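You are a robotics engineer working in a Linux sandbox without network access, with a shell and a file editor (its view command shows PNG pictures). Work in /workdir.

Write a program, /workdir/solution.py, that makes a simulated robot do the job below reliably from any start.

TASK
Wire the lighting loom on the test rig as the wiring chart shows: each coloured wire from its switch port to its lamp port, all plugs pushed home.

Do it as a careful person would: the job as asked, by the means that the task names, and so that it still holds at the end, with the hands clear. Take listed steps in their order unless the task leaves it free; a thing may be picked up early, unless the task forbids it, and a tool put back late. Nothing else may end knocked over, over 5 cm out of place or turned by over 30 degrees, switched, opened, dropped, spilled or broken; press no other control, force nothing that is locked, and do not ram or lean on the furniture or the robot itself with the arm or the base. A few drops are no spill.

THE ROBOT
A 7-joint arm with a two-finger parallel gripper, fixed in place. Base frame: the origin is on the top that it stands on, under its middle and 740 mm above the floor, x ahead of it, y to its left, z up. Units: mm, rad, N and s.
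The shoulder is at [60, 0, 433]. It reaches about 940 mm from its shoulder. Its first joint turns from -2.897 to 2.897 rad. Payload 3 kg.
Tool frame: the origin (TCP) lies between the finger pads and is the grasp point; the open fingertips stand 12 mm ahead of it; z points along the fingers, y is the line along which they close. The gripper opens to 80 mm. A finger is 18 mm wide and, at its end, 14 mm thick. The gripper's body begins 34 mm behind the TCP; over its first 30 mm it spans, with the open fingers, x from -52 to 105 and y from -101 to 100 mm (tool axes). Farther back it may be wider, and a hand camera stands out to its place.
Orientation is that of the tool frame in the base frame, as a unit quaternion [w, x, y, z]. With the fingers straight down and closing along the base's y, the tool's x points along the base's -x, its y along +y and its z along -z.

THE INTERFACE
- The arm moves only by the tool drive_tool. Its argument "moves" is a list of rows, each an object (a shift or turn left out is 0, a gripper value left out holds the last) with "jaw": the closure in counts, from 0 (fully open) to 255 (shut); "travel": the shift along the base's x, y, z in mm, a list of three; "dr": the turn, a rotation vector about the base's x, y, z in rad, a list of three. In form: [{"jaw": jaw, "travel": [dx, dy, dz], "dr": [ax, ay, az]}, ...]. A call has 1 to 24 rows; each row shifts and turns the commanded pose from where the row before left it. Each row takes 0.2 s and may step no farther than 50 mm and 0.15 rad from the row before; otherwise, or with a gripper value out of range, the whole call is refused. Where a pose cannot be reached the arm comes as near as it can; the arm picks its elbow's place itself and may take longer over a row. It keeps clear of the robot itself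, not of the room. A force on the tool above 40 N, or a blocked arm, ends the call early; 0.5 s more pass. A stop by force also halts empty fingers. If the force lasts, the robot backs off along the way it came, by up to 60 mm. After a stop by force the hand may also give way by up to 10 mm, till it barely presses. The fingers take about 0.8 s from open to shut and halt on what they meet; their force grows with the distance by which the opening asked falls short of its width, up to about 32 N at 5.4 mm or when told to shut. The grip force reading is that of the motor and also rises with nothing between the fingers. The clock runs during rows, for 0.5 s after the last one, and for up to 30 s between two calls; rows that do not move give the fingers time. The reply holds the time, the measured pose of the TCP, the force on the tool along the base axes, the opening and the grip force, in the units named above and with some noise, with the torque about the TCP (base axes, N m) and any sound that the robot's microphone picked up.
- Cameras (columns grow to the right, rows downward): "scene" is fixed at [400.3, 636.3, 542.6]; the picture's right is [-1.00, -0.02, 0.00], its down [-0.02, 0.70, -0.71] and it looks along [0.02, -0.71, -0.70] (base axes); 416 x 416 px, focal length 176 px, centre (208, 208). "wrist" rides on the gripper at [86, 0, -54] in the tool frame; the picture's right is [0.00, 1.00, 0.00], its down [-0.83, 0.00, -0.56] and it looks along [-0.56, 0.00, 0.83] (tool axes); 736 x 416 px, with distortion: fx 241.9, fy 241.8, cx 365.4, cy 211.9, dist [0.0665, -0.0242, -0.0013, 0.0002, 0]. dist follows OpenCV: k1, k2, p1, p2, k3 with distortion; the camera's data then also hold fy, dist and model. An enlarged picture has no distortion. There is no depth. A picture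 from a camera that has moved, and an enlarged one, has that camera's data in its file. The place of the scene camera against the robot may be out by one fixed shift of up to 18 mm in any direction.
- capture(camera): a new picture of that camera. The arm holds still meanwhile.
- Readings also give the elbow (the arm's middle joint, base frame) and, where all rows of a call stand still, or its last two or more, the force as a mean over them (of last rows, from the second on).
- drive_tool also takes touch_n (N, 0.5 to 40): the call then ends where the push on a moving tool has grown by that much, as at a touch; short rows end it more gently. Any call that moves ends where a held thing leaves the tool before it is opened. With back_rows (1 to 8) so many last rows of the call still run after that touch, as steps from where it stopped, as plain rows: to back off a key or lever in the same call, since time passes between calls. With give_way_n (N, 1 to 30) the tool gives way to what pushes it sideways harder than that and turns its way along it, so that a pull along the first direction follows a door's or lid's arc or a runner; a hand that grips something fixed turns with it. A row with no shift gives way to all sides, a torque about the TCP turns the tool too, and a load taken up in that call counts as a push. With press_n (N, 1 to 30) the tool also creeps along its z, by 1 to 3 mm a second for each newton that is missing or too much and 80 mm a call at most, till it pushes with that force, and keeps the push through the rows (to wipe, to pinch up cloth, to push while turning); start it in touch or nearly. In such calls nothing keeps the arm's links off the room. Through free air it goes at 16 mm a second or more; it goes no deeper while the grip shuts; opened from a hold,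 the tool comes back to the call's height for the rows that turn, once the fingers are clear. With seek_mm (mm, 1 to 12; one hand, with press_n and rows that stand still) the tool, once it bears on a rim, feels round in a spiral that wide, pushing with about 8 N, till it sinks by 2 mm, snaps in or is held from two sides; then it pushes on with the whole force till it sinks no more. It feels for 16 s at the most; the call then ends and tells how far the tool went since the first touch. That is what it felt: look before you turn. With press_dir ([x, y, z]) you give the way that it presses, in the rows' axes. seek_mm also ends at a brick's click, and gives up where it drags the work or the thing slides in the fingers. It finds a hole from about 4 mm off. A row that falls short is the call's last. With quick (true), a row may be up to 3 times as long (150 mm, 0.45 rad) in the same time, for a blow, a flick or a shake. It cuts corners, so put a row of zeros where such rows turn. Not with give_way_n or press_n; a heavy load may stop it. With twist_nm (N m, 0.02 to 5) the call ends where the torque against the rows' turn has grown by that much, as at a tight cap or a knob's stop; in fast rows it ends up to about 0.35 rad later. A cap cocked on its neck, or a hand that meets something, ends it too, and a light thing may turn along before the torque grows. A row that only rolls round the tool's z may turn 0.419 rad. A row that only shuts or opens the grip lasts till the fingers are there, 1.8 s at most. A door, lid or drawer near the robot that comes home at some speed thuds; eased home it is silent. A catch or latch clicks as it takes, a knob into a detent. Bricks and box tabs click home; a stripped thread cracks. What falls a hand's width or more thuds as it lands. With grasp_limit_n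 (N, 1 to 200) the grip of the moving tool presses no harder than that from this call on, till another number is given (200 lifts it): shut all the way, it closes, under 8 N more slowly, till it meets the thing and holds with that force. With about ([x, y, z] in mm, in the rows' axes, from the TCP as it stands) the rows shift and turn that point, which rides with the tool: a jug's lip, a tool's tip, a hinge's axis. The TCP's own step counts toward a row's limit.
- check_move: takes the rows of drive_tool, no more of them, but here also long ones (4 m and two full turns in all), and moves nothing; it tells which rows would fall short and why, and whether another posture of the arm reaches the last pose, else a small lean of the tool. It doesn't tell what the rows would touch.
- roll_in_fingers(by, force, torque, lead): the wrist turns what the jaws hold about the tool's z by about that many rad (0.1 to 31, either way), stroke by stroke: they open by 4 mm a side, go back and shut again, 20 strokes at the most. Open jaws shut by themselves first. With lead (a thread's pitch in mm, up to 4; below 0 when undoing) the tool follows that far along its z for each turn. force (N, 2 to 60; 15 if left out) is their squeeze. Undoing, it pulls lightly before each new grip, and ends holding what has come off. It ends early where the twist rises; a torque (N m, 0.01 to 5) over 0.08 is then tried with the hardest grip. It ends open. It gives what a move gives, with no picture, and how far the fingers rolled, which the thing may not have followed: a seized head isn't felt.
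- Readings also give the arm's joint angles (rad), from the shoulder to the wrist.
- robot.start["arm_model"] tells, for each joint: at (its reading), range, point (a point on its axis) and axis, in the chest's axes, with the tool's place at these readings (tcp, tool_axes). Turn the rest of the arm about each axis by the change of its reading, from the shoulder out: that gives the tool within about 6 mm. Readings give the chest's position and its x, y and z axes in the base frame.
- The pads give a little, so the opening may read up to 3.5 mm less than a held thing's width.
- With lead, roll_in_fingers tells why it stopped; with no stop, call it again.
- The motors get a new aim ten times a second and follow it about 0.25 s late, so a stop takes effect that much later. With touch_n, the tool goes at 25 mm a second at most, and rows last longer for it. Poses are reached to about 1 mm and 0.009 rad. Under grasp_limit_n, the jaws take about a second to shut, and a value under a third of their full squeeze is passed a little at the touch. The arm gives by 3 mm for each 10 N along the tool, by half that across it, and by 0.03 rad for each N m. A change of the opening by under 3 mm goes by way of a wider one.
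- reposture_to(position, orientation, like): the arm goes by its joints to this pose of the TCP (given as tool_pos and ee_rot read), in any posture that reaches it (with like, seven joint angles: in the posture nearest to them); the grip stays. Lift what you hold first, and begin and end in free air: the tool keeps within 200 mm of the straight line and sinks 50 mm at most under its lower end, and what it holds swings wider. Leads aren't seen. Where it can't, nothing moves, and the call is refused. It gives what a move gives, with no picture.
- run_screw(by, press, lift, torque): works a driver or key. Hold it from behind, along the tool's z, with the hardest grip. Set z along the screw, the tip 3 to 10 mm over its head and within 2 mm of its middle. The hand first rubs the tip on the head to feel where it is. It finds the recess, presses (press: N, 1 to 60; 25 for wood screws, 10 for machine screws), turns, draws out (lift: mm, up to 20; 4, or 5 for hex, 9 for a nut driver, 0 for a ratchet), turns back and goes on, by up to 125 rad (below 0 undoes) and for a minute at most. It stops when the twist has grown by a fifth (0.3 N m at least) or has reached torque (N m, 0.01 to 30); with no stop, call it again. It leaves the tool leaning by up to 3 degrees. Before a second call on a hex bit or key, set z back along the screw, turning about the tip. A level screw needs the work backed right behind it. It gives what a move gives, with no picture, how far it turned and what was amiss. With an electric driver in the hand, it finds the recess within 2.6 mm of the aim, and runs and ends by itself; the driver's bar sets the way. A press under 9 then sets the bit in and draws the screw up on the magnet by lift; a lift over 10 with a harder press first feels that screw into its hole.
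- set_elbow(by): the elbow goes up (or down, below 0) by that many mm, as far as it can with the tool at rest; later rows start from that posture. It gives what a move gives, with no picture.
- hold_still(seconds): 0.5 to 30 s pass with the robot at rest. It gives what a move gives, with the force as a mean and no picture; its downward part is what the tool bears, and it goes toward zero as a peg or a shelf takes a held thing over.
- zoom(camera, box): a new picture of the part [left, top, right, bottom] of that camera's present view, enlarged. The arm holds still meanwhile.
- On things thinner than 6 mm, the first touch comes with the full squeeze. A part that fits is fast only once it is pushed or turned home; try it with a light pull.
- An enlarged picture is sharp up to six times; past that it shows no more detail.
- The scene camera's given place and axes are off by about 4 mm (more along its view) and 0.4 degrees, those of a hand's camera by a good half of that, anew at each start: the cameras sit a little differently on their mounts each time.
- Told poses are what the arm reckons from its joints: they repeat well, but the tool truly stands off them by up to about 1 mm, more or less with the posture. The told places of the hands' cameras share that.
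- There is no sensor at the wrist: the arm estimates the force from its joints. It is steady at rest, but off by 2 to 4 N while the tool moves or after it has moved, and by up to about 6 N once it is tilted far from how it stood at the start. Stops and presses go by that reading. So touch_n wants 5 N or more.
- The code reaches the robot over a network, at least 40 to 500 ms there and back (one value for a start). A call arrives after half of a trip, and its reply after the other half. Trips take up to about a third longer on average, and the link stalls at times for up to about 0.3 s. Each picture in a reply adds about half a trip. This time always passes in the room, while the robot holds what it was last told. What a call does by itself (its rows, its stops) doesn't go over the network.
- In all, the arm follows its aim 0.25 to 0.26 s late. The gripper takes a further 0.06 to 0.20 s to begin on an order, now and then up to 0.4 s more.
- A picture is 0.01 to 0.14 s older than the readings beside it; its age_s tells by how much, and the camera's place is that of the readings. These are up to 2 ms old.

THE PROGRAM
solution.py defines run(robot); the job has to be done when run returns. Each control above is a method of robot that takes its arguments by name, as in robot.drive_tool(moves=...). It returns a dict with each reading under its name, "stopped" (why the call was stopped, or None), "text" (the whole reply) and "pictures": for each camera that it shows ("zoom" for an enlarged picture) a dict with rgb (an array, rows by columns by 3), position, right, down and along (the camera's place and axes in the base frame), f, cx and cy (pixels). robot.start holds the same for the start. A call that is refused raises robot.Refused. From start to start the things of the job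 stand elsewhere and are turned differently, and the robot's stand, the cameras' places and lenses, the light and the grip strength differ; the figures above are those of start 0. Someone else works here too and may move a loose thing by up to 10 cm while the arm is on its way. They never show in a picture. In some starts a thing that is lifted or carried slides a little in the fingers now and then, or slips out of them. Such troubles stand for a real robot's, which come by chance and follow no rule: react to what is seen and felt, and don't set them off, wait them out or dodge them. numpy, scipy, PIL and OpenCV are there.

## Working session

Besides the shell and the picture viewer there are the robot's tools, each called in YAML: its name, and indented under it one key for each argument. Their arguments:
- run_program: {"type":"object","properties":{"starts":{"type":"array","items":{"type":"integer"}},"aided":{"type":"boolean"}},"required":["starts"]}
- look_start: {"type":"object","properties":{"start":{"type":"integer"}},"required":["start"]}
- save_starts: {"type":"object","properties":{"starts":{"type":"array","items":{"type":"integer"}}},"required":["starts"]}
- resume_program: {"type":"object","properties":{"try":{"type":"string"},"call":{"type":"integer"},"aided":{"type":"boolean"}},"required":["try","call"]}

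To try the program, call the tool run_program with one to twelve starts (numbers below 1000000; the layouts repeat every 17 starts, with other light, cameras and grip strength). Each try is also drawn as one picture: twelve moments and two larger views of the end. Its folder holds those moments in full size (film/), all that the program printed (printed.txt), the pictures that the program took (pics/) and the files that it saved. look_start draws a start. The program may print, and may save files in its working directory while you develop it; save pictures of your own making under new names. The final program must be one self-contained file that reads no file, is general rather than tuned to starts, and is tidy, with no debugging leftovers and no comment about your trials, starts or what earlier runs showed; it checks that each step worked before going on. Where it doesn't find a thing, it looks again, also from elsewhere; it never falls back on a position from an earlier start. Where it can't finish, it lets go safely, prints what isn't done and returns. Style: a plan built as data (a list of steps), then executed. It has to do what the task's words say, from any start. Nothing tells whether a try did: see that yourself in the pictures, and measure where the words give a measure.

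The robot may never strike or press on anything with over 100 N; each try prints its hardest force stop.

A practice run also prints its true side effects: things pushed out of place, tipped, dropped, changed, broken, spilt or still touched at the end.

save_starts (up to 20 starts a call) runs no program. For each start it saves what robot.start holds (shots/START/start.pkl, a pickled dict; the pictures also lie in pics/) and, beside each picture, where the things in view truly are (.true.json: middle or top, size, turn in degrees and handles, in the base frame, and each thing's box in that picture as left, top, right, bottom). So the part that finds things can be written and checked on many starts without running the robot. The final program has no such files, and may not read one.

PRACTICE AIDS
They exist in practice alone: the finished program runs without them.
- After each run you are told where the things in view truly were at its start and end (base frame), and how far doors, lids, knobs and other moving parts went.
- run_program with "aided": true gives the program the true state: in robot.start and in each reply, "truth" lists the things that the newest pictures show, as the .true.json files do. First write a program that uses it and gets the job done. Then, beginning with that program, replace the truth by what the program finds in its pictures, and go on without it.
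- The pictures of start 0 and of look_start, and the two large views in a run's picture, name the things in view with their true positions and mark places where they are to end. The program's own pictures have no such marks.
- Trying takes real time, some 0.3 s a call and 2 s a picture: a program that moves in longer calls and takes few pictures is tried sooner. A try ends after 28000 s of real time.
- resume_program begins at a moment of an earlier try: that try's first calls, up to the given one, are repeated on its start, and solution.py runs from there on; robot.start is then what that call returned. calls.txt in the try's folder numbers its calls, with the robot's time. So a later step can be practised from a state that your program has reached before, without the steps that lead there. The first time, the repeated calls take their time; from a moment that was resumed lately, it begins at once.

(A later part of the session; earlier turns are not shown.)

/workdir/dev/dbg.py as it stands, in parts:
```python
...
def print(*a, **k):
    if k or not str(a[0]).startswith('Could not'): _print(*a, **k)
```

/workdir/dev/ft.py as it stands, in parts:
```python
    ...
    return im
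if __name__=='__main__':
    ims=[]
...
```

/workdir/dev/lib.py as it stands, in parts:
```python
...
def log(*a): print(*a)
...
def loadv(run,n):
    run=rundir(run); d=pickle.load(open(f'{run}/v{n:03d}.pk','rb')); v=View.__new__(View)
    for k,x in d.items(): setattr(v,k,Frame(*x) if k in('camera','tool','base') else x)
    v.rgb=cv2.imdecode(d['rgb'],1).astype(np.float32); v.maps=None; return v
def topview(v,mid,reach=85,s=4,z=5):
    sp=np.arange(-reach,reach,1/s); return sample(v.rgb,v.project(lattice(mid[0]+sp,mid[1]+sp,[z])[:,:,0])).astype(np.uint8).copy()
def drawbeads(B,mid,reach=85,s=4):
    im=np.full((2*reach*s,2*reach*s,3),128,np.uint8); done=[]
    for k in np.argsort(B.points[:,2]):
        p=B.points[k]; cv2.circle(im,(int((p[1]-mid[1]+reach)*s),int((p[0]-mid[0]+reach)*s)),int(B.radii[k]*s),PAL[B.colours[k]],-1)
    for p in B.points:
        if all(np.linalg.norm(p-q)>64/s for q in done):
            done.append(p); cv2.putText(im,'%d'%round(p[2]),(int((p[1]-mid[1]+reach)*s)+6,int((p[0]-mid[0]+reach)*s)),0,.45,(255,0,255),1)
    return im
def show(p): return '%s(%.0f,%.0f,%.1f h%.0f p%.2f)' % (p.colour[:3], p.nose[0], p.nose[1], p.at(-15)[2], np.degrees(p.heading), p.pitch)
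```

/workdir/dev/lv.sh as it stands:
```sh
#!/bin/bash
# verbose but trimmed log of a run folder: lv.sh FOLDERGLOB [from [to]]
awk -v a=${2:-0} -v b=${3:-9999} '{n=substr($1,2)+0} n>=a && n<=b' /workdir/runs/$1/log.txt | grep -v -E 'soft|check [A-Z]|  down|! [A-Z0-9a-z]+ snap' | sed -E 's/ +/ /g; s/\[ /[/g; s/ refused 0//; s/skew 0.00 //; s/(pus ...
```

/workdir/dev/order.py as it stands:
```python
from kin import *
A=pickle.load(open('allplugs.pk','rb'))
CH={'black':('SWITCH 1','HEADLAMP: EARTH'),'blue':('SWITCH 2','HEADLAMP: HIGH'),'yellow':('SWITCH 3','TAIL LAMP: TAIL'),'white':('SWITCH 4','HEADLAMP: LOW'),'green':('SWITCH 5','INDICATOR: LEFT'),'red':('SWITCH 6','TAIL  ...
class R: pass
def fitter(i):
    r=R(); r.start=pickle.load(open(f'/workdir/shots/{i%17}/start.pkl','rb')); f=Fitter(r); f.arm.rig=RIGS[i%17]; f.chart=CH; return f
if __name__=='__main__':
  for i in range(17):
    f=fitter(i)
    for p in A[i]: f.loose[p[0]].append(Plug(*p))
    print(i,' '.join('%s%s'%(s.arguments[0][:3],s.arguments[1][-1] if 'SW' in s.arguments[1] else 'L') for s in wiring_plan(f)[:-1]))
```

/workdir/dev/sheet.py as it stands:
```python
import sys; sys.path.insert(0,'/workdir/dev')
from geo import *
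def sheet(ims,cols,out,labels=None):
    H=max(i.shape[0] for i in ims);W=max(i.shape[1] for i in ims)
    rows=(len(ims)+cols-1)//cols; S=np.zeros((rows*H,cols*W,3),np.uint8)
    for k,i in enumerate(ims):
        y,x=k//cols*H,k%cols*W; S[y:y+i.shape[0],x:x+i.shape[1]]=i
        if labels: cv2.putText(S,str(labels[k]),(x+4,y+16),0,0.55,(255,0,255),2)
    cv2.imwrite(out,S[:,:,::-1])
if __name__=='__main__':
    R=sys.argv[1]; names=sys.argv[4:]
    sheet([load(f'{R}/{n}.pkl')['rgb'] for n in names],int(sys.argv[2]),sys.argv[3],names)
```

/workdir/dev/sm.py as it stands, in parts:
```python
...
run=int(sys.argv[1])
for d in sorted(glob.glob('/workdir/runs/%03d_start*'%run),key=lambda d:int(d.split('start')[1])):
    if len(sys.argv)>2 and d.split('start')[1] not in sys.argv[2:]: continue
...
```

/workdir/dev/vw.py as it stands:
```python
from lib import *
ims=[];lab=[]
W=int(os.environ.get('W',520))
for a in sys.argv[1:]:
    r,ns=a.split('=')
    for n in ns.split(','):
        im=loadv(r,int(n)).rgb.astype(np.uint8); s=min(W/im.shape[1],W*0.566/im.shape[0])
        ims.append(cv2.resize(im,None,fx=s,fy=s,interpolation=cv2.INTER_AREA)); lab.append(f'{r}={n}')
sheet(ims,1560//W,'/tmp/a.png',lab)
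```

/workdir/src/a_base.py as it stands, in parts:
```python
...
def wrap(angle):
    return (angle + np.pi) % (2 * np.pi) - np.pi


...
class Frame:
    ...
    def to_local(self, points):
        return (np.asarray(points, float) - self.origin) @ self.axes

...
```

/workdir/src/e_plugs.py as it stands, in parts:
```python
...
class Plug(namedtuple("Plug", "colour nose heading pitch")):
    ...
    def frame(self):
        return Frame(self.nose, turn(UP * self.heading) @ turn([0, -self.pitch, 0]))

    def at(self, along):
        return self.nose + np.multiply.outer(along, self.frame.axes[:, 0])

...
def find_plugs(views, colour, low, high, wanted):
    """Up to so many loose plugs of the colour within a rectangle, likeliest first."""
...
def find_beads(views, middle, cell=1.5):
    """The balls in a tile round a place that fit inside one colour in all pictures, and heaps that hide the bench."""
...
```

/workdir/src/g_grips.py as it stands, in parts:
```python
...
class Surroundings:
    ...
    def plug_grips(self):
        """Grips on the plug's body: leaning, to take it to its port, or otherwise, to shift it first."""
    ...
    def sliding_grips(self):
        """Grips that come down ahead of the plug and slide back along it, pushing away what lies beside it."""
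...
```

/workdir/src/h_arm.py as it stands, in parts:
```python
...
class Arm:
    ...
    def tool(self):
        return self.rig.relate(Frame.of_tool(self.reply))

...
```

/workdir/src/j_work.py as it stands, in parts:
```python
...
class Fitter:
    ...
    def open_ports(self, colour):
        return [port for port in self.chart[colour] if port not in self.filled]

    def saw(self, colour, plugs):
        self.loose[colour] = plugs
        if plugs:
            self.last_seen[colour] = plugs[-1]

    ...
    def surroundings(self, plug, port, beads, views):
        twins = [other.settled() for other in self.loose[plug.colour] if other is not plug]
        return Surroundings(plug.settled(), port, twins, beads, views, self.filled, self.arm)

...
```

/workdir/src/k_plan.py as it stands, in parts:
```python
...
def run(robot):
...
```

```bash
cd /workdir; awk '{n=substr($1,2)+0} n>=24 && n<=36' runs/025_start54/log.txt | sed -E 's/ +/ /g' | cut -c1-150; cd dev; python3 vw.py 25:54=27,28,29,30,31,32
```

```text
[25] grip wire cost 9.6 [-165.1 -38. 6.8] skew 3.14 lean 0.00 12 None refused 0 
[26] down [0.5 0.8 0.2] [-2.1 -1.3 1.4]
[26] soft 3.0 [-1.3 -2.4 0.2]
[26] shut 1.6 [0.1 0.5 0.3] [-1.4 -2.4 -0.1]
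[26] LAID red(-146,-82,5.5 h-100 p0.00) [-155.5 87.5 16.6]
[29] inspect red(-131,-95,11.0 h-73 p-0.21)
[29] grip leaning cost 5.9 [-18. -1.9 7.5] skew 0.30 lean 0.09 27.2 [-8. 8. 0.] refused 0 
[30] down [-0.2 -0.3 0.8] [-0.3 0.7 -0.7]
[30] soft 10.8 [-0.5 0.4 -0.8]
[30] shut 10.2 [-0.3 -0.2 0.7] [-0.3 0.5 -0.7]
[30] to TAIL LAMP: STOP
[30] roll -0.1 [-0.1 0.6 -0.5 2.8 0.1 -0.3 1. ]
[31] ! TOUCH7 None [ -34.3 -234.4 48.5] [-3. -0.4 -0.2]
[31] no snap [-16.2 -0.2 0.3] [-3. -0.4 -0.2]
[31] ! stopped in row 3: it sank and bears again, or is held from two sides; the commanded pose is now the measured one None [ -24.2 -235. 46.8] [-1.8
[31] pushed False [-6.1 -0.8 -1.4] [-1.8 -0.9 1. ] 10.2
[31] SHAKE
[31] roll -0.1 [-0.1 0.6 -0.4 2.8 0.2 -0.3 0.8]
[32] ! TOUCH7 None [ -34.2 -234. 48.4] [-3.5 -1.3 0.7]
[32] no snap [-16.1 0.2 0.2] [-3.5 -1.3 0.7]
[32] ! stopped in row 3: it sank and bears again, or is held from two sides; the commanded pose is now the measured one None [ -24.3 -235.2 47. ] [-2.
[32] pushed False [-6.2 -1. -1.2] [-2.1 -1.3 -2. ] 10.2
[32] TROUBLE red the plug did not snap home
[32] ! TOUCH7 None [ -99.4 -234.2 23.8] [-1.1 -0. 0.5]
[32] LAID red(-84,-234,5.5 h0 p0.00) [-100.5 -234.4 23.7]
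```

View /tmp/a.png

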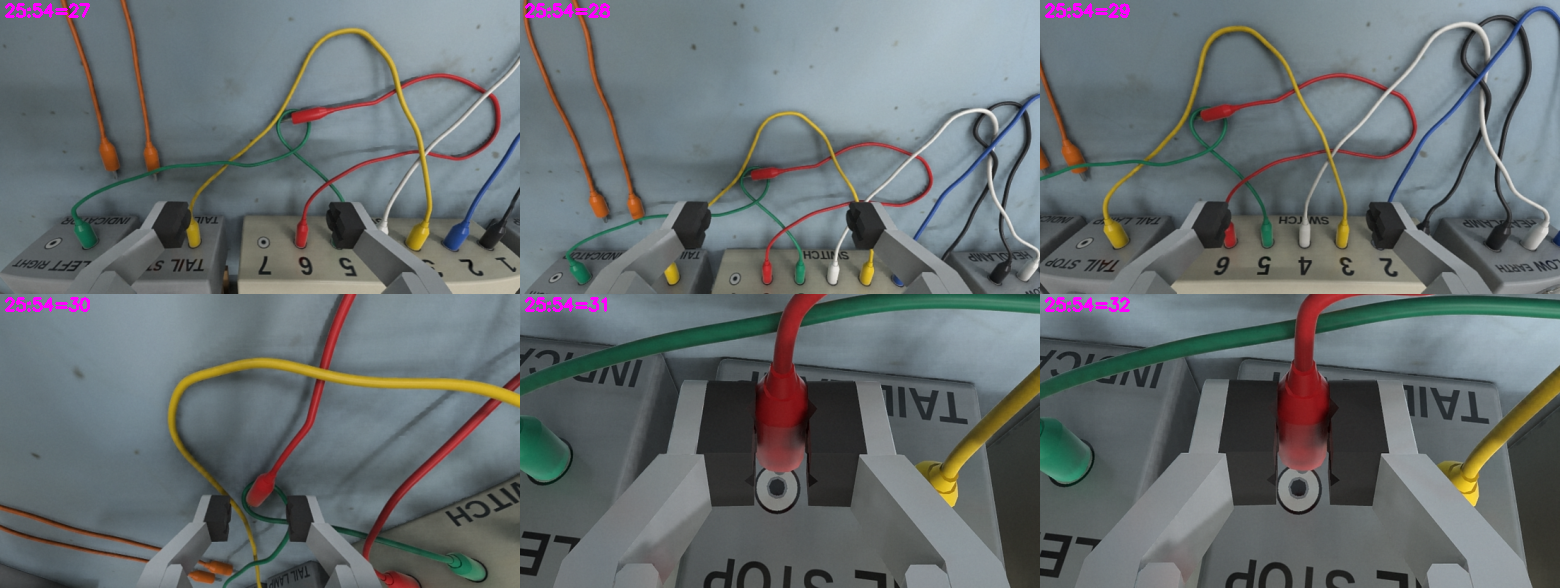

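```bash
cd /workdir; cat src/d_colours.py dev/lib.py dev/dbg.py; cat > dev/pv.py <<'E'
from lib import *
import re
def portviews(run):
    out=[]
    for d in sorted(glob.glob('/workdir/runs/%03d_start*'%run)):
        col=None;port=None;ns=False
        for l in open(d+'/log.txt'):
            w=l.split()
            if '=====' in l: col=w[2]
            if len(w)>2 and w[1]=='to': port=' '.join(w[2:])
            if 'no snap' in l: ns=True
            if 'pushed' in l:
                n=int(l[1:l.index(']')]); off=np.array([float(x) for x in l.split('[')[2].split(']')[0].split()])
                out.append(('%d:%s'%(run,d.split('start')[1]),n,col,port,w[2]=='True',ns,off)); ns=False
    return out
if __name__=='__main__':
    P=[p for p in portviews(26) if p[2] in('black','white')][::2][:16]+[p for p in portviews(26) if p[5]][:8]
    ims=[]
    for p in P:
        im=loadv(p[0],p[1]).rgb.astype(np.uint8); h,w=im.shape[:2]
        ims.append(cv2.resize(im[:,w//2-h//3:w//2+h//3],(190,285),interpolation=cv2.INTER_AREA))
    print(im.shape)
    sheet(ims,8,'/tmp/a.png',['%s=%d %s'%(p[0],p[1],'NS'*p[5]) for p in P])
E
cd dev; python3 pv.py
```

```text
# ---------------------------------------------------------------- the wires' colours

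HUES = {"red": 0.45, "orange": 1.05, "yellow": 1.45, "green": -2.9, "blue": -2.1}
COLOURS = [*HUES, "black", "white"]


def ramp(value, low, high):
    return np.clip((value - low) / (high - low), 0, 1)


def hue_shares(shades):
    """For each hue, how surely each pixel has it."""
    hue = np.arctan2(shades[..., 2], shades[..., 1])
    nearest = np.argmin([np.abs(wrap(hue - h)) for h in HUES.values()], 0)
    strength = np.hypot(shades[..., 1], shades[..., 2])
    return {colour: (nearest == k) * ramp(strength, 0.22, 0.5 if colour in ("blue", "green") else 0.8)
            for k, colour in enumerate(HUES)}


def against_bench(view):
    """The picture's tones less those of the bare bench round each pixel."""
    shades = tones(cv2.GaussianBlur(view.rgb, (0, 0), 0.6))
    small = np.ascontiguousarray(shades[2::4, 2::4])
    floor = view.on_level(lattice(*map(np.arange, small.shape[:2]))[..., ::-1] * 4 + 2, 0)
    bench = (floor[..., 0] < -5) & (floor[..., 0] > -BENCH_DEPTH) & (np.abs(floor[..., 1]) < 500)
    bench &= ~view.behind_fingers(floor)
    usual = np.median(small[bench] if bench.sum() > 50 else small.reshape(-1, 3), 0)
    bare = bench & (np.abs(small - usual) < [0.7, 0.06, 0.06]).all(-1)
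    weight = cv2.GaussianBlur(bare.astype(np.float32), (0, 0), 5)[..., None]
    local = (cv2.GaussianBlur(small * bare[..., None], (0, 0), 5) + 0.002 * usual) / (weight + 0.002)
    return shades - cv2.resize(local, shades.shape[1::-1])


def colour_maps(view):
    """For each wire colour, a map of how surely each pixel shows it; also notes what covers the bench at all."""
    if view.maps is None:
        shades = against_bench(view)
        bright, red, yellow = np.moveaxis(shades, -1, 0)
        maps = hue_shares(shades - np.float32([0, 0.05, 0.05]))
        plain = 1 - ramp(np.hypot(red - 0.1, yellow - 0.1), 0.15, 0.3)
        fringe = ndimage.maximum_filter(maps["red"] + maps["orange"] + maps["yellow"], 7)
        neutral = (1 - fringe) * np.clip(1.2 * (red + yellow), 0, 0.25)
        maps["black"] = ndimage.grey_closing(plain * ramp(neutral - bright, 0.55, 0.85), 3)
        maps["white"] = plain * (1 - fringe) * ramp(0.6 * bright + 1.6 * (red + yellow), 0.1, 0.3)
        view.maps = {colour: share.astype(np.float32) for colour, share in maps.items()}
        view.cover = np.float32(np.minimum(sum(maps.values()) + ramp(bright, 0.12, 0.25), 1))
    return view.maps


def evidence(view, colour, pixels):
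    """How surely the pixels show the colour, and how far they can tell: other wires may hide it."""
    maps = colour_maps(view)
    others = sum(share for name, share in maps.items() if name != colour)
    return sample(maps[colour], pixels), np.clip(1 - sample(others, pixels), 0, 1)


import glob,pickle,sys,json,os,time
def log(*a): print(*a)
def keep(*a): pass
for _f in sorted(glob.glob('/workdir/src/[a-y]_*.py')):
    exec(compile(open(_f).read(),_f,'exec'))
sys.path.insert(0,'/workdir/dev')
from sheet import sheet
np.set_printoptions(precision=2,suppress=True,linewidth=200)
PAL=dict(red=(255,0,0),orange=(255,140,0),yellow=(255,255,0),green=(0,200,0),blue=(0,60,255),black=(0,0,0),white=(255,255,255),heap=(160,60,160),plug=(90,0,90))
def paint(v):
    m=colour_maps(v); im=np.full(v.rgb.shape,128.)
    for c in m: im+=m[c][...,None]*(np.array(PAL[c])-128.)
    return im.clip(0,255).astype(np.uint8)
def rundir(r): return r if '/' in r else glob.glob('/workdir/runs/%03d_start%s'%(int(r.split(':')[0]),r.split(':')[1]))[0]
def loadv(run,n):
    run=rundir(run); d=pickle.load(open(f'{run}/v{n:03d}.pk','rb')); v=View.__new__(View)
    for k,x in d.items(): setattr(v,k,Frame(*x) if k in('camera','tool','base') else x)
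    v.rgb=cv2.imdecode(d['rgb'],1).astype(np.float32); v.maps=None; return v
def topview(v,mid,reach=85,s=4,z=5):
    sp=np.arange(-reach,reach,1/s); return sample(v.rgb,v.project(lattice(mid[0]+sp,mid[1]+sp,[z])[:,:,0])).astype(np.uint8).copy()
def drawbeads(B,mid,reach=85,s=4):
    im=np.full((2*reach*s,2*reach*s,3),128,np.uint8); done=[]
    for k in np.argsort(B.points[:,2]):
        p=B.points[k]; cv2.circle(im,(int((p[1]-mid[1]+reach)*s),int((p[0]-mid[0]+reach)*s)),int(B.radii[k]*s),PAL[B.colours[k]],-1)
    for p in B.points:
        if all(np.linalg.norm(p-q)>64/s for q in done):
            done.append(p); cv2.putText(im,'%d'%round(p[2]),(int((p[1]-mid[1]+reach)*s)+6,int((p[0]-mid[0]+reach)*s)),0,.45,(255,0,255),1)
    return im
def show(p): return '%s(%.0f,%.0f,%.1f h%.0f p%.2f)' % (p.colour[:3], p.nose[0], p.nose[1], p.at(-15)[2], np.degrees(p.heading), p.pitch)


import pickle as _pk
np.set_printoptions(precision=1, suppress=True, linewidth=200)
_N = [0]
def log(*a):
    with open('log.txt', 'a') as f: print(f'[{_N[0]}]', *[round(float(x), 2) if isinstance(x, (float, np.floating)) else x for x in a], file=f)
def show(p): return '%s(%.0f,%.0f,%.1f h%.0f p%.2f)' % (p.colour[:3], p.nose[0], p.nose[1], p.at(-15)[2], np.degrees(p.heading), p.pitch)
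def keep(v, name):
    _N[0] += 1
    d = {k: (x.origin, x.axes) if isinstance(x, Frame) else x for k, x in vars(v).items()}
    d['rgb'] = cv2.imencode('.png', v.rgb.astype(np.uint8), [cv2.IMWRITE_PNG_COMPRESSION, 1])[1]
    _pk.dump(d, open('v%03d.pk' % _N[0], 'wb'))
def brief(s):
    import re
    s = re.sub(r'stopped in row (\d+): the force on the tool changed.*', r'TOUCH\1', str(s))
    return re.sub(r'stopped in row (\d+): the force on the tool passed its limit at (\d+).*', r'FORCE\1 \2N', s)
_print = print
def print(*a, **k):
    if k or not str(a[0]).startswith('Could not'): _print(*a, **k)
(416, 736, 3)
```

View /tmp/a.png

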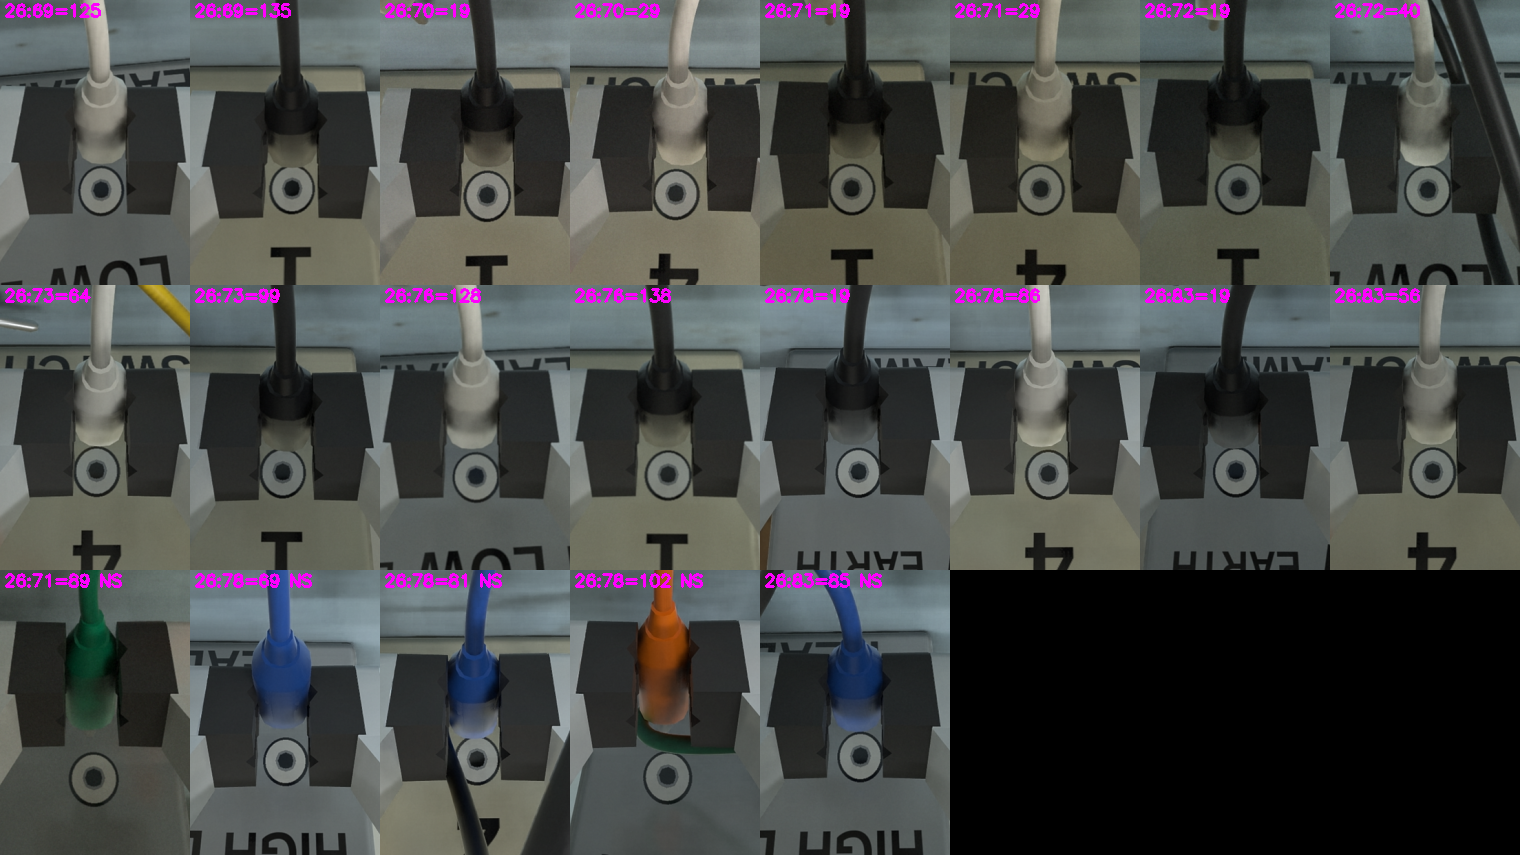

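```bash
cd /workdir; sed -i "s/grep -v -E 'soft|/grep -v -E 'SHORT|soft|/" dev/lv.sh; for f in 71 78 83; do grep -v SHORT runs/026_start$f/log.txt | grep -B4 -A4 "no snap" | grep -v -E 'soft|down|=====' | sed -E 's/ +/ /g' | cut -c1-140; done; grep -E "check|RESEAT|reseated" runs/026_start78/log.txt | grep -v recheck| tail -18 | sed -E 's/ +/ /g'; dev/lv.sh '026_start69' 64 112
```

```text
[75] shut 10.3 [0.1 0.5 0.5] [0.5 0.1 0.6]
[75] to INDICATOR: LEFT
[76] ! TOUCH9 None [ -37.3 -308.4 45.8] [ 0.8 1. -0.7]
[76] no snap [-16.2 -3.4 -3.2] [ 0.8 1. -0.7]
[76] ! stopped in row 3: it sank and bears again, or is held from two sides; the commanded pose is now the measured one None [ -27.3 -304.4 
[76] TROUBLE lead the green wire from SWITCH 5 to INDICATOR: LEFT the pin missed its hole
[76] ! TOUCH8 None [-100.2 -250.1 22.9] [ 0.5 -0.3 -0.1]
[76] LAID gre(-79,-250,5.5 h0 p0.00) [-100.3 -250.1 22.9]
[68] shut 10.5 [0.5 0.6 0.1] [-1.1 1.1 -0.1]
[68] to HEADLAMP: HIGH
[69] no snap [0.6 1.1 0.1] [-11.2 -1.7 3.3]
[69] ! None snap [-11.1 280.9 50. ] [-25.8 -5.1 5.3]
[69] pushed True [4.7 0.9 0.1] [-25.8 -5.1 5.3] 10.5
[72] inspect blu(-75,227,5.5 h27 p-0.01)
--
[80] shut 10.2 [ 0.4 -0.1 -0.3] [-0.4 -0.4 0.9]
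[80] to SWITCH 2
[81] no snap [-4.4 0.9 -1.2] [-21.6 -2.3 1.8]
[81] ! None snap [-13.7 80.5 49.2] [-30.4 -3.9 2.1]
[81] pushed True [ 6.9 0.5 -0.3] [-30.4 -3.9 2.1] 10.5
[84] inspect whi(-116,78,6.7 h5 p0.01) whi(-112,36,6.6 h4 p0.01)
--
[101] to INDICATOR: RIGHT
[101] roll -0.1 [ 0. 0.5 -0.4 3. -0.2 -0.4 0.7]
[102] ! TOUCH13 None [ -23.8 -343.4 48.3] [-1.2 2.6 -2.8]
[102] no snap [-3.5 0.7 -0.9] [-1.2 2.6 -2.8]
[102] ! TOUCH7 None [ -22. -343.7 48.3] [-0.3 3.1 -2.5]
[102] pushed False [-1.7 0.4 -0.9] [-0.3 3.1 -2.5] 10.2
[102] SHAKE
[102] roll -0.2 [ 0.1 0.5 -0.3 2.9 0.2 -0.3 0.4]
[76] shut 10.5 [-0.5 0.5 -0.8] [-0.6 -1. -0.6]
[76] to HEADLAMP: HIGH
[77] ! TOUCH10 None [-30. 281.1 50.1] [-1.5 -1.8 1.5]
[77] no snap [-13.3 1.1 1.1] [-1.5 -1.8 1.5]
[77] ! stopped in row 3: it sank and bears again, or is held from two sides; the commanded pose is now the measured one None [-23.1 280.9 50
[77] TROUBLE lead the blue wire from SWITCH 2 to HEADLAMP: HIGH the pin missed its hole
[77] LAID blu(-86,170,5.5 h0 p0.00) [-100.4 169.8 17.8]
[109] check HEADLAMP: HIGH 0.9 [ 0.8 -0.3 0.4] [0.26, 0.21]
[109] check HEADLAMP: LOW 0.84 [1.6 0.2 0.5] [0.14, 0.11]
[109] check HEADLAMP: EARTH 0.81 [ 2.9 -0.5 0.1] [0.29, 0.22]
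[109] check SWITCH 1 0.59 [2.4 0.5 0.2] [0.22, 0.21]
[109] check SWITCH 2 0.9 [-3.5 0.5 0.5] [0.28, 0.27]
[109] check SWITCH 3 0.9 [0.1 0.2 0.2] [0.23, 0.23]
[109] check SWITCH 4 0.86 [ 1.7 0.4 -0.1] [0.2, 0.1]
[109] check SWITCH 5 0.91 [-0.9 0.3 0.1] [0.22, 0.21]
[109] check SWITCH 6 0.91 [ 0.3 0.2 -0.3] [0.21, 0.2]
[109] check SWITCH 7 0.92 [ 0.3 0.1 -0.2] [0.24, 0.23]
[109] check TAIL LAMP: TAIL 0.91 [-0.6 0.2 0.3] [0.17, 0.36]
[109] check TAIL LAMP: STOP 0.92 [-0.4 0.4 0.3] [0.3, 0.27]
[109] check INDICATOR: LEFT 0.74 [-0.9 1.1 1.4] [0.28, 0.3]
[109] check INDICATOR: RIGHT 0.89 [0.4 0.4 0.3] [0.38, 0.17]
[109] RESEAT SWITCH 2 3.54
[109] reseated [-0.6 1.1 -0.7] [-21.9 -1.2 2. ] 10.5
[66] inspect yel(-105,8,6.6 h29 p0.01) yel(-95,-40,6.4 h53 p0.02)
[66] grip leaning cost 0.0 [-21 0 9.8] lean 0.30 20.0 None 
[67] shut 10.1
[67] to SWITCH 3
[68] pushed True
[68] ===== yellow
[71] inspect yel(-94,-42,6.8 h61 p-0.05)
[74] grip wire cost 7.6 [9.7 61.4 10.9] skew 0.53 lean 0.00 12 None 
[75] shut 2.6
[75] ! None pop [-168.7 27 29 ] [0.6 0.7 0.5]
[75] LAID yel(-123,-16,5.5 h-43 p0.00) [-168.8 26.8 17 ]
[78] inspect yel(-32,49,6.0 h25 p-0.01)
[81] inspect yel(-93,-42,6.7 h60 p0.01)
[84] inspect yel(-93,-42,7.8 h58 p-0.05)
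[87] grip upright cost 8.8 [-2 -0 7.7] skew 0.30 lean 0.00 27.2 [-4 8 0] 
[88] recheck -1.0 -5.43 0.35
[88] ! TOUCH5 None [-93.2 -42.9 22.3] [0.5 -0.4 0.3]
[88] TROUBLE a finger came down on something
[94] ===== yellow
[97] inspect yel(-32,49,6.1 h25 p-0.01) yel(-91,-92,7.1 h-127 p0.02)
[97] grip leaning cost 1.5 [-21 -0 9.8] skew 0.30 lean 0.30 27.2 None 
[98] shut 10.3
[98] to SWITCH 3
[99] pushed True
[99] ===== yellow
[102] inspect yel(-71,-65,6.8 h50 p-0.03)
[105] grip wire cost 8.6 [-40.3 124.5 6.8] skew 0.49 lean 0.00 12 None 
[106] shut 2.6
[106] ! None pop [-226.8 3.5 29 ] [-0.3 -0.1 0.8]
[106] LAID yel(-107,-49,5.5 h-24 p0.00) [-227.3 3.2 16.7]
[109] inspect yel(-42,35,6.5 h16 p-0.02)
[112] inspect yel(-41,35,6.5 h15 p0.01)
[112] grip leaning cost 0.0 [-21 -0 9.8] lean 0.30 20.0 None 
```

```bash
cd /workdir/dev; python3 vw.py 26:69=12,61,66,70,73,75,78,79,101
```

```text
(no output)
```

View /tmp/a.png

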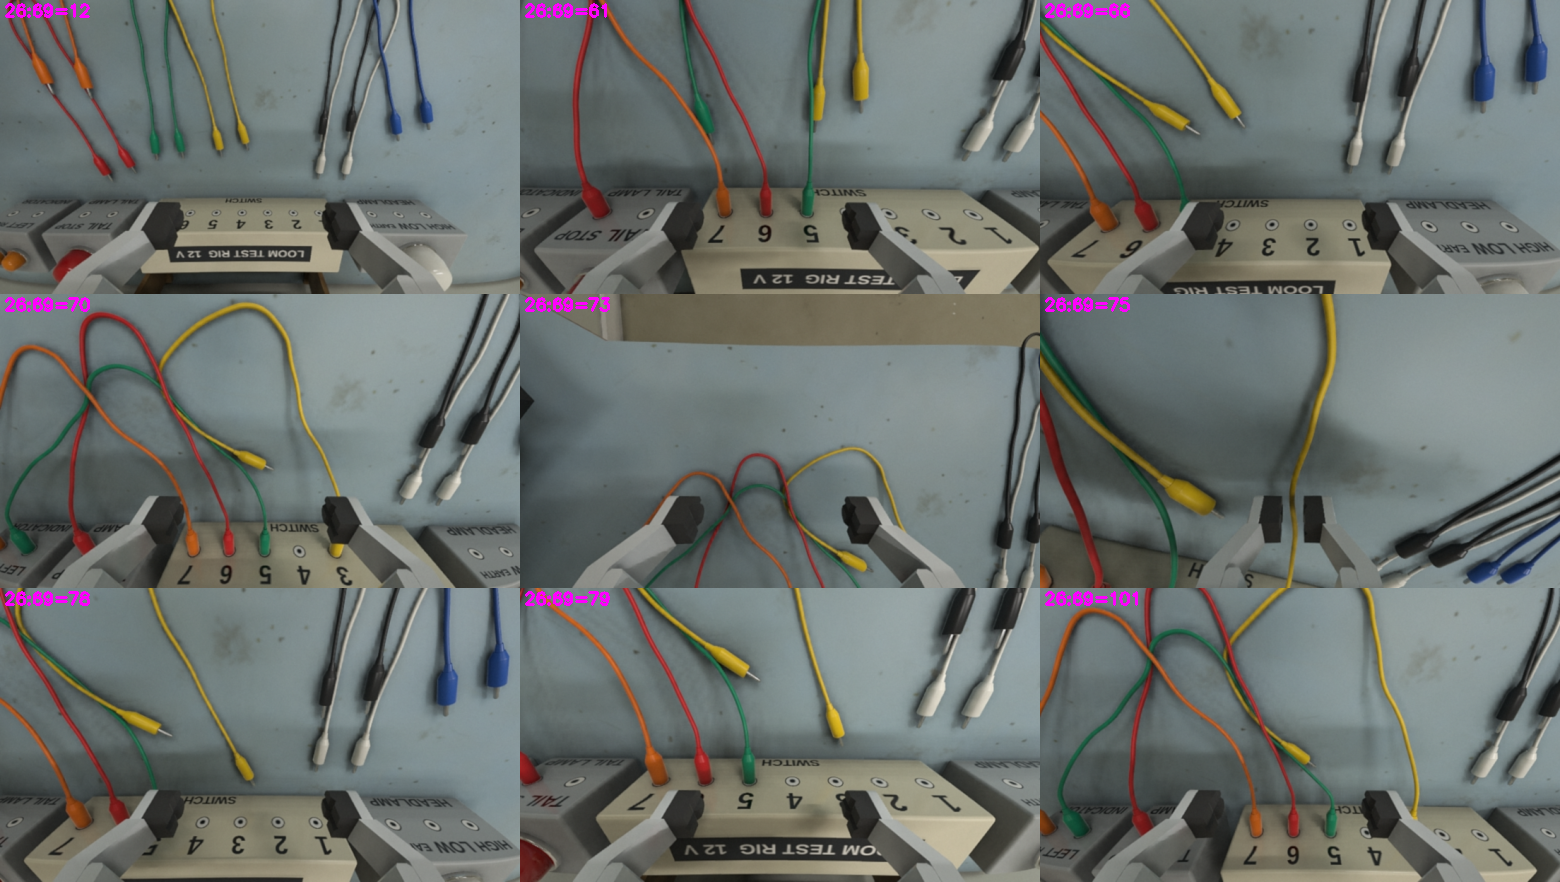

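```bash
cd /workdir/dev; cat ft.py; time python3 ft.py 26:69,71,72,yellow,-42,3,5,6,7,LEFT,RIGHT,STOP; cd ..; dev/lv.sh '026_start69' 113 400 | grep -v -E "pushed|  to |shut 10" | head -70
```

```text
# ft.py RUN:START,lastNearView,firstWideView,colour,y,filledSuffix...  -> offline find_grip + placing
from order import *
import lib
def test(run,n,w,colour,ysel,filled=()):
    f=fitter(int(run.split(':')[1])); V=[loadv(run,k) for k in (n-2,n-1,n)]; W=[loadv(run,k) for k in (w,w+1,w+2)]
    it=iter(W); f.look_from=lambda pose: next(it); f.arm.reaches=lambda *a: True
    f.filled={q:c for c in CH for q in CH[c] if any(q.endswith(x) for x in filled)}
    mid=V[1].tool.origin+[20,0,0]
    f.saw(colour,find_plugs(V,colour,mid-150,mid+150,len(f.open_ports(colour)))); p=min(f.loose[colour],key=lambda p:abs(p.nose[1]-ysel))
    t=time.time(); g=f.find_grip(f.open_ports(colour)[-1],p,V); S=g.around; t1=time.time()
    h=S.held_by(g,g.pose); fp=S.pull(g) if g.kind=='wire' else S.free_place(g,h); e=fp.carry(h)
    print(run,n,show(p),'->',e.origin,'hand',fp.origin,'time %.1f %.1f'%(t1-t,time.time()-t1),len(S.beads.points))
    c=[-175,p.at(-100)[1]]; R=195; im=drawbeads(S.beads,c,R,2); px=lambda q:(int((q[1]-c[1]+R)*2),int((q[0]-c[0]+R)*2))
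    for q,d,*_ in S.wire_spots(): cv2.line(im,px(q-4*np.cross(d,UP)),px(q+4*np.cross(d,UP)),(0,255,255),1)
    for sg in (1,-1): cv2.polylines(im,[np.array([px(g.pose.origin+a*ahead(g.heading)+sg*b*aside(g.heading)) for a,b in((9,g.gap/2),(9,g.gap/2+14),(-9,g.gap/2+14),(-9,g.gap/2))])],True,(255,0,255),2)
    cv2.circle(im,px(e.to_world([-15,0,0])),9,(0,255,255),2); cv2.circle(im,px(fp.origin),9,(255,0,255),2)
    return im
if __name__=='__main__':
    ims=[]
    for a in sys.argv[1:]:
        r,n,w,c,y,*fl=a.split(','); ims.append(test(r,int(n),int(w),c,float(y),fl))
    sheet(ims,2 if len(ims)>1 else 1,'/tmp/a.png',['']*len(ims))
grip wire cost 7.6 [ 9.76 61.4  11.05] skew 0.53 lean 0.00 12 None refused 0 
26:69 71 yel(-94,-42,6.8 h61 p-0.04) -> [-119.2   -11.67    5.95] hand [-168.86   26.83   17.  ] time 5.8 0.0 2381
[113] to TAIL LAMP: TAIL
[120] ===== white
[123] inspect whi(-53,168,6.7 h-1 p0.02) whi(-54,126,6.6 h-3 p0.02)
[123] grip leaning cost 0.0 [-21 0 9.8] lean 0.30 20.0 None 
[124] to HEADLAMP: LOW
[124] roll 0.1 [0.7 1.2 -0 1.1 -0.4 0.8 1.7]
[125] ===== white
[128] inspect whi(-49,126,6.6 h-0 p0.02)
[128] grip leaning cost 0.0 [-21 -0 9.8] lean 0.30 20.0 None 
[129] to SWITCH 4
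[130] ===== black
[133] inspect bla(-118,120,5.7 h1 p0.03) bla(-119,158,5.5 h10 p-0.00)
[133] grip leaning cost 0.0 [-21 0 9.8] lean 0.30 20.0 None 
[134] to SWITCH 1
[135] ===== black
[138] inspect bla(-108,162,5.7 h-15 p0.01)
[138] grip leaning cost 2.9 [-17 -0 9.8] skew 0.45 lean 0.30 30.8 None 
[139] to HEADLAMP: EARTH
[140] ===== blue
[143] inspect blu(-117,234,6.2 h21 p-0.01) blu(-137,269,6.2 h26 p-0.03)
[143] grip leaning cost 3.5 [-21 -0 9.8] skew 0.15 lean 0.30 19.6 None 
[144] to HEADLAMP: HIGH
[144] roll 0.35 [1.1 1.4 -0.6 1 0.6 0.5 1.4]
[145] ===== blue
[148] inspect blu(-84,223,5.4 h15 p-0.02)
[148] grip leaning cost 1.8 [-21 -0 9.8] lean 0.30 20.0 [-16 20 0] 
[149] recheck 0.9 -2.87 0.09
[149] to SWITCH 2
[156] ===== yellow
[159] inspect yel(-93,-92,6.2 h-128 p-0.01)
[162] inspect yel(-72,-65,5.6 h48 p-0.04)
[165] grip wire cost 8.7 [-88.5 49.9 6.8] skew 1.38 lean 0.00 12 None 
[166] shut 2.9
[166] ! FORCE9 40N pop [-192.5 -67.3 28.3] [-0.1 0.8 0.3]
[166] LAID yel(-90,-66,5.5 h1 p0.00) [-191.9 -67.6 16.8]
[169] inspect yel(-70,-66,5.6 h42 p-0.05)
[172] grip wire cost 8.7 [-94.6 66 6.8] skew 0.92 lean 0.00 12 None 
[173] shut 2.4
[173] LAID yel(-127,-64,5.5 h-2 p0.00) [-241.9 -60 16.9]
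[176] inspect yel(-71,-67,5.9 h36 p-0.08)
[179] inspect yel(-71,-66,5.2 h37 p-0.09)
[182] grip shallow cost 10.3 [-2 0 10.8] skew 0.30 lean 0.00 27.2 [-20 20 0] 
[183] recheck 0.94 -11.15 0.03
[184] regrip 0.92 -0.78 yel(-71,-24,2.0 h9 p-0.30)
[184] LAID yel(-69,-26,5.5 h0 p0.00) [-87.8 -26 15.7]
[187] inspect yel(-98,-32,6.2 h40 p0.01)
[187] grip leaning cost 2.4 [-17 0 9.8] lean 0.30 20.0 None 
[188] to SWITCH 3
[201] ===== yellow
[204] inspect
[209] survey
[215] survey
[221] grip wire cost 17.5 [-82.8 138.7 17.2] skew 0.91 lean 0.00 12 None 
[222] shut 2.9
[222] ! None pop [-198.4 -53.5 28.9] [-0.1 -0.1 0.4]
[222] LAID yel(-81,-165,5.5 h-44 p0.00) [-198.1 -53.3 16.9]
[225] inspect
[230] survey yel(-104,93,7.1 h58 p-0.05)
[233] inspect yel(-104,93,6.5 h58 p-0.06)
[233] grip leaning cost 2.1 [-21 -0 9.8] skew 0.15 lean 0.30 23.6 [-4 -16 0] 
[234] to TAIL LAMP: TAIL
real	0m7.314s
user	0m7.644s
sys	0m0.381s
```

View /tmp/a.png

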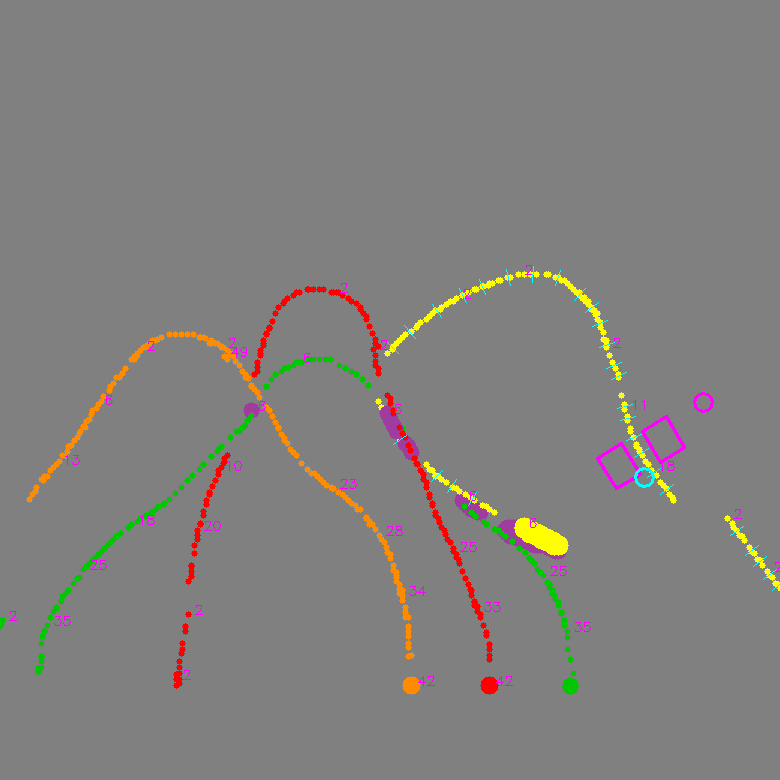

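```bash
cd /workdir/dev; cat > gt.py <<'E'
from order import *
def test(run,n,colour,ysel,filled=()):
    f=fitter(int(run.split(':')[1])); V=[loadv(run,k) for k in (n-2,n-1,n)]
    f.filled={q:c for c in CH for q in CH[c] if any(q.endswith(x) for x in filled)}
    mid=V[1].tool.origin+[20,0,0]
    f.saw(colour,find_plugs(V,colour,mid-150,mid+150,len(f.open_ports(colour)))); p=min(f.loose[colour],key=lambda p:abs(p.nose[1]-ysel))
    B=find_beads(V,np.minimum(p.at(-35), [-80, np.inf, 0])); S=f.surroundings(p,f.open_ports(colour)[-1],B,V)
    G=sorted([g for g in (*S.plug_grips(),*S.sliding_grips()) if g],key=lambda g:g.cost); seen=Counter()
    print(show(p))
    for g in G:
        k=(g.kind,g.slide.any()); seen[k]+=1
        if seen[k]<3: print(k,'%.1f'%g.cost,p.frame.to_local(g.pose.origin),'skew %.2f lean %.2f'%(wrap(g.heading-p.heading),g.lean),g.gap,g.entry)
    return [drawbeads(B,p.at(-15),50,4)]+[topview(v,p.at(-15),50,4) for v in V[::2]]
ims=[]
for a in sys.argv[1:]:
    r,n,c,y,*fl=a.split(','); ims+=test(r,int(n),c,float(y),fl)
sheet(ims,3,'/tmp/a.png',['']*len(ims))
E
python3 gt.py 26:69,71,yellow,-42,3,5,6,7,LEFT,RIGHT,STOP; cp /tmp/a.png /tmp/b.png; python3 vw.py 26:69=88,161,166,173,183,203
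```

```text
yel(-94,-42,6.8 h61 p-0.04)
('shallow', np.False_) 8.7 [-18.43   2.     9.35] skew 0.00 lean 0.00 20.0 [-12.   4.   0.]
('upright', np.False_) 8.8 [-2.31  0.    6.96] skew -0.30 lean 0.00 27.2 [-8.  4.  0.]
('shallow', np.False_) 9.1 [-10.14   1.98   9.72] skew -0.15 lean 0.00 23.6 [-8.  4.  0.]
('upright', np.False_) 9.1 [-1.72  1.91  6.98] skew -0.30 lean 0.00 27.2 [-4.  4.  0.]
('leaning', np.False_) 14.4 [-21.09   1.98   8.25] skew -0.15 lean 0.30 23.6 [-8.  8.  0.]
('leaning', np.False_) 14.5 [-21.38  -0.     8.24] skew -0.15 lean 0.30 19.6 [-12.   8.   0.]
```

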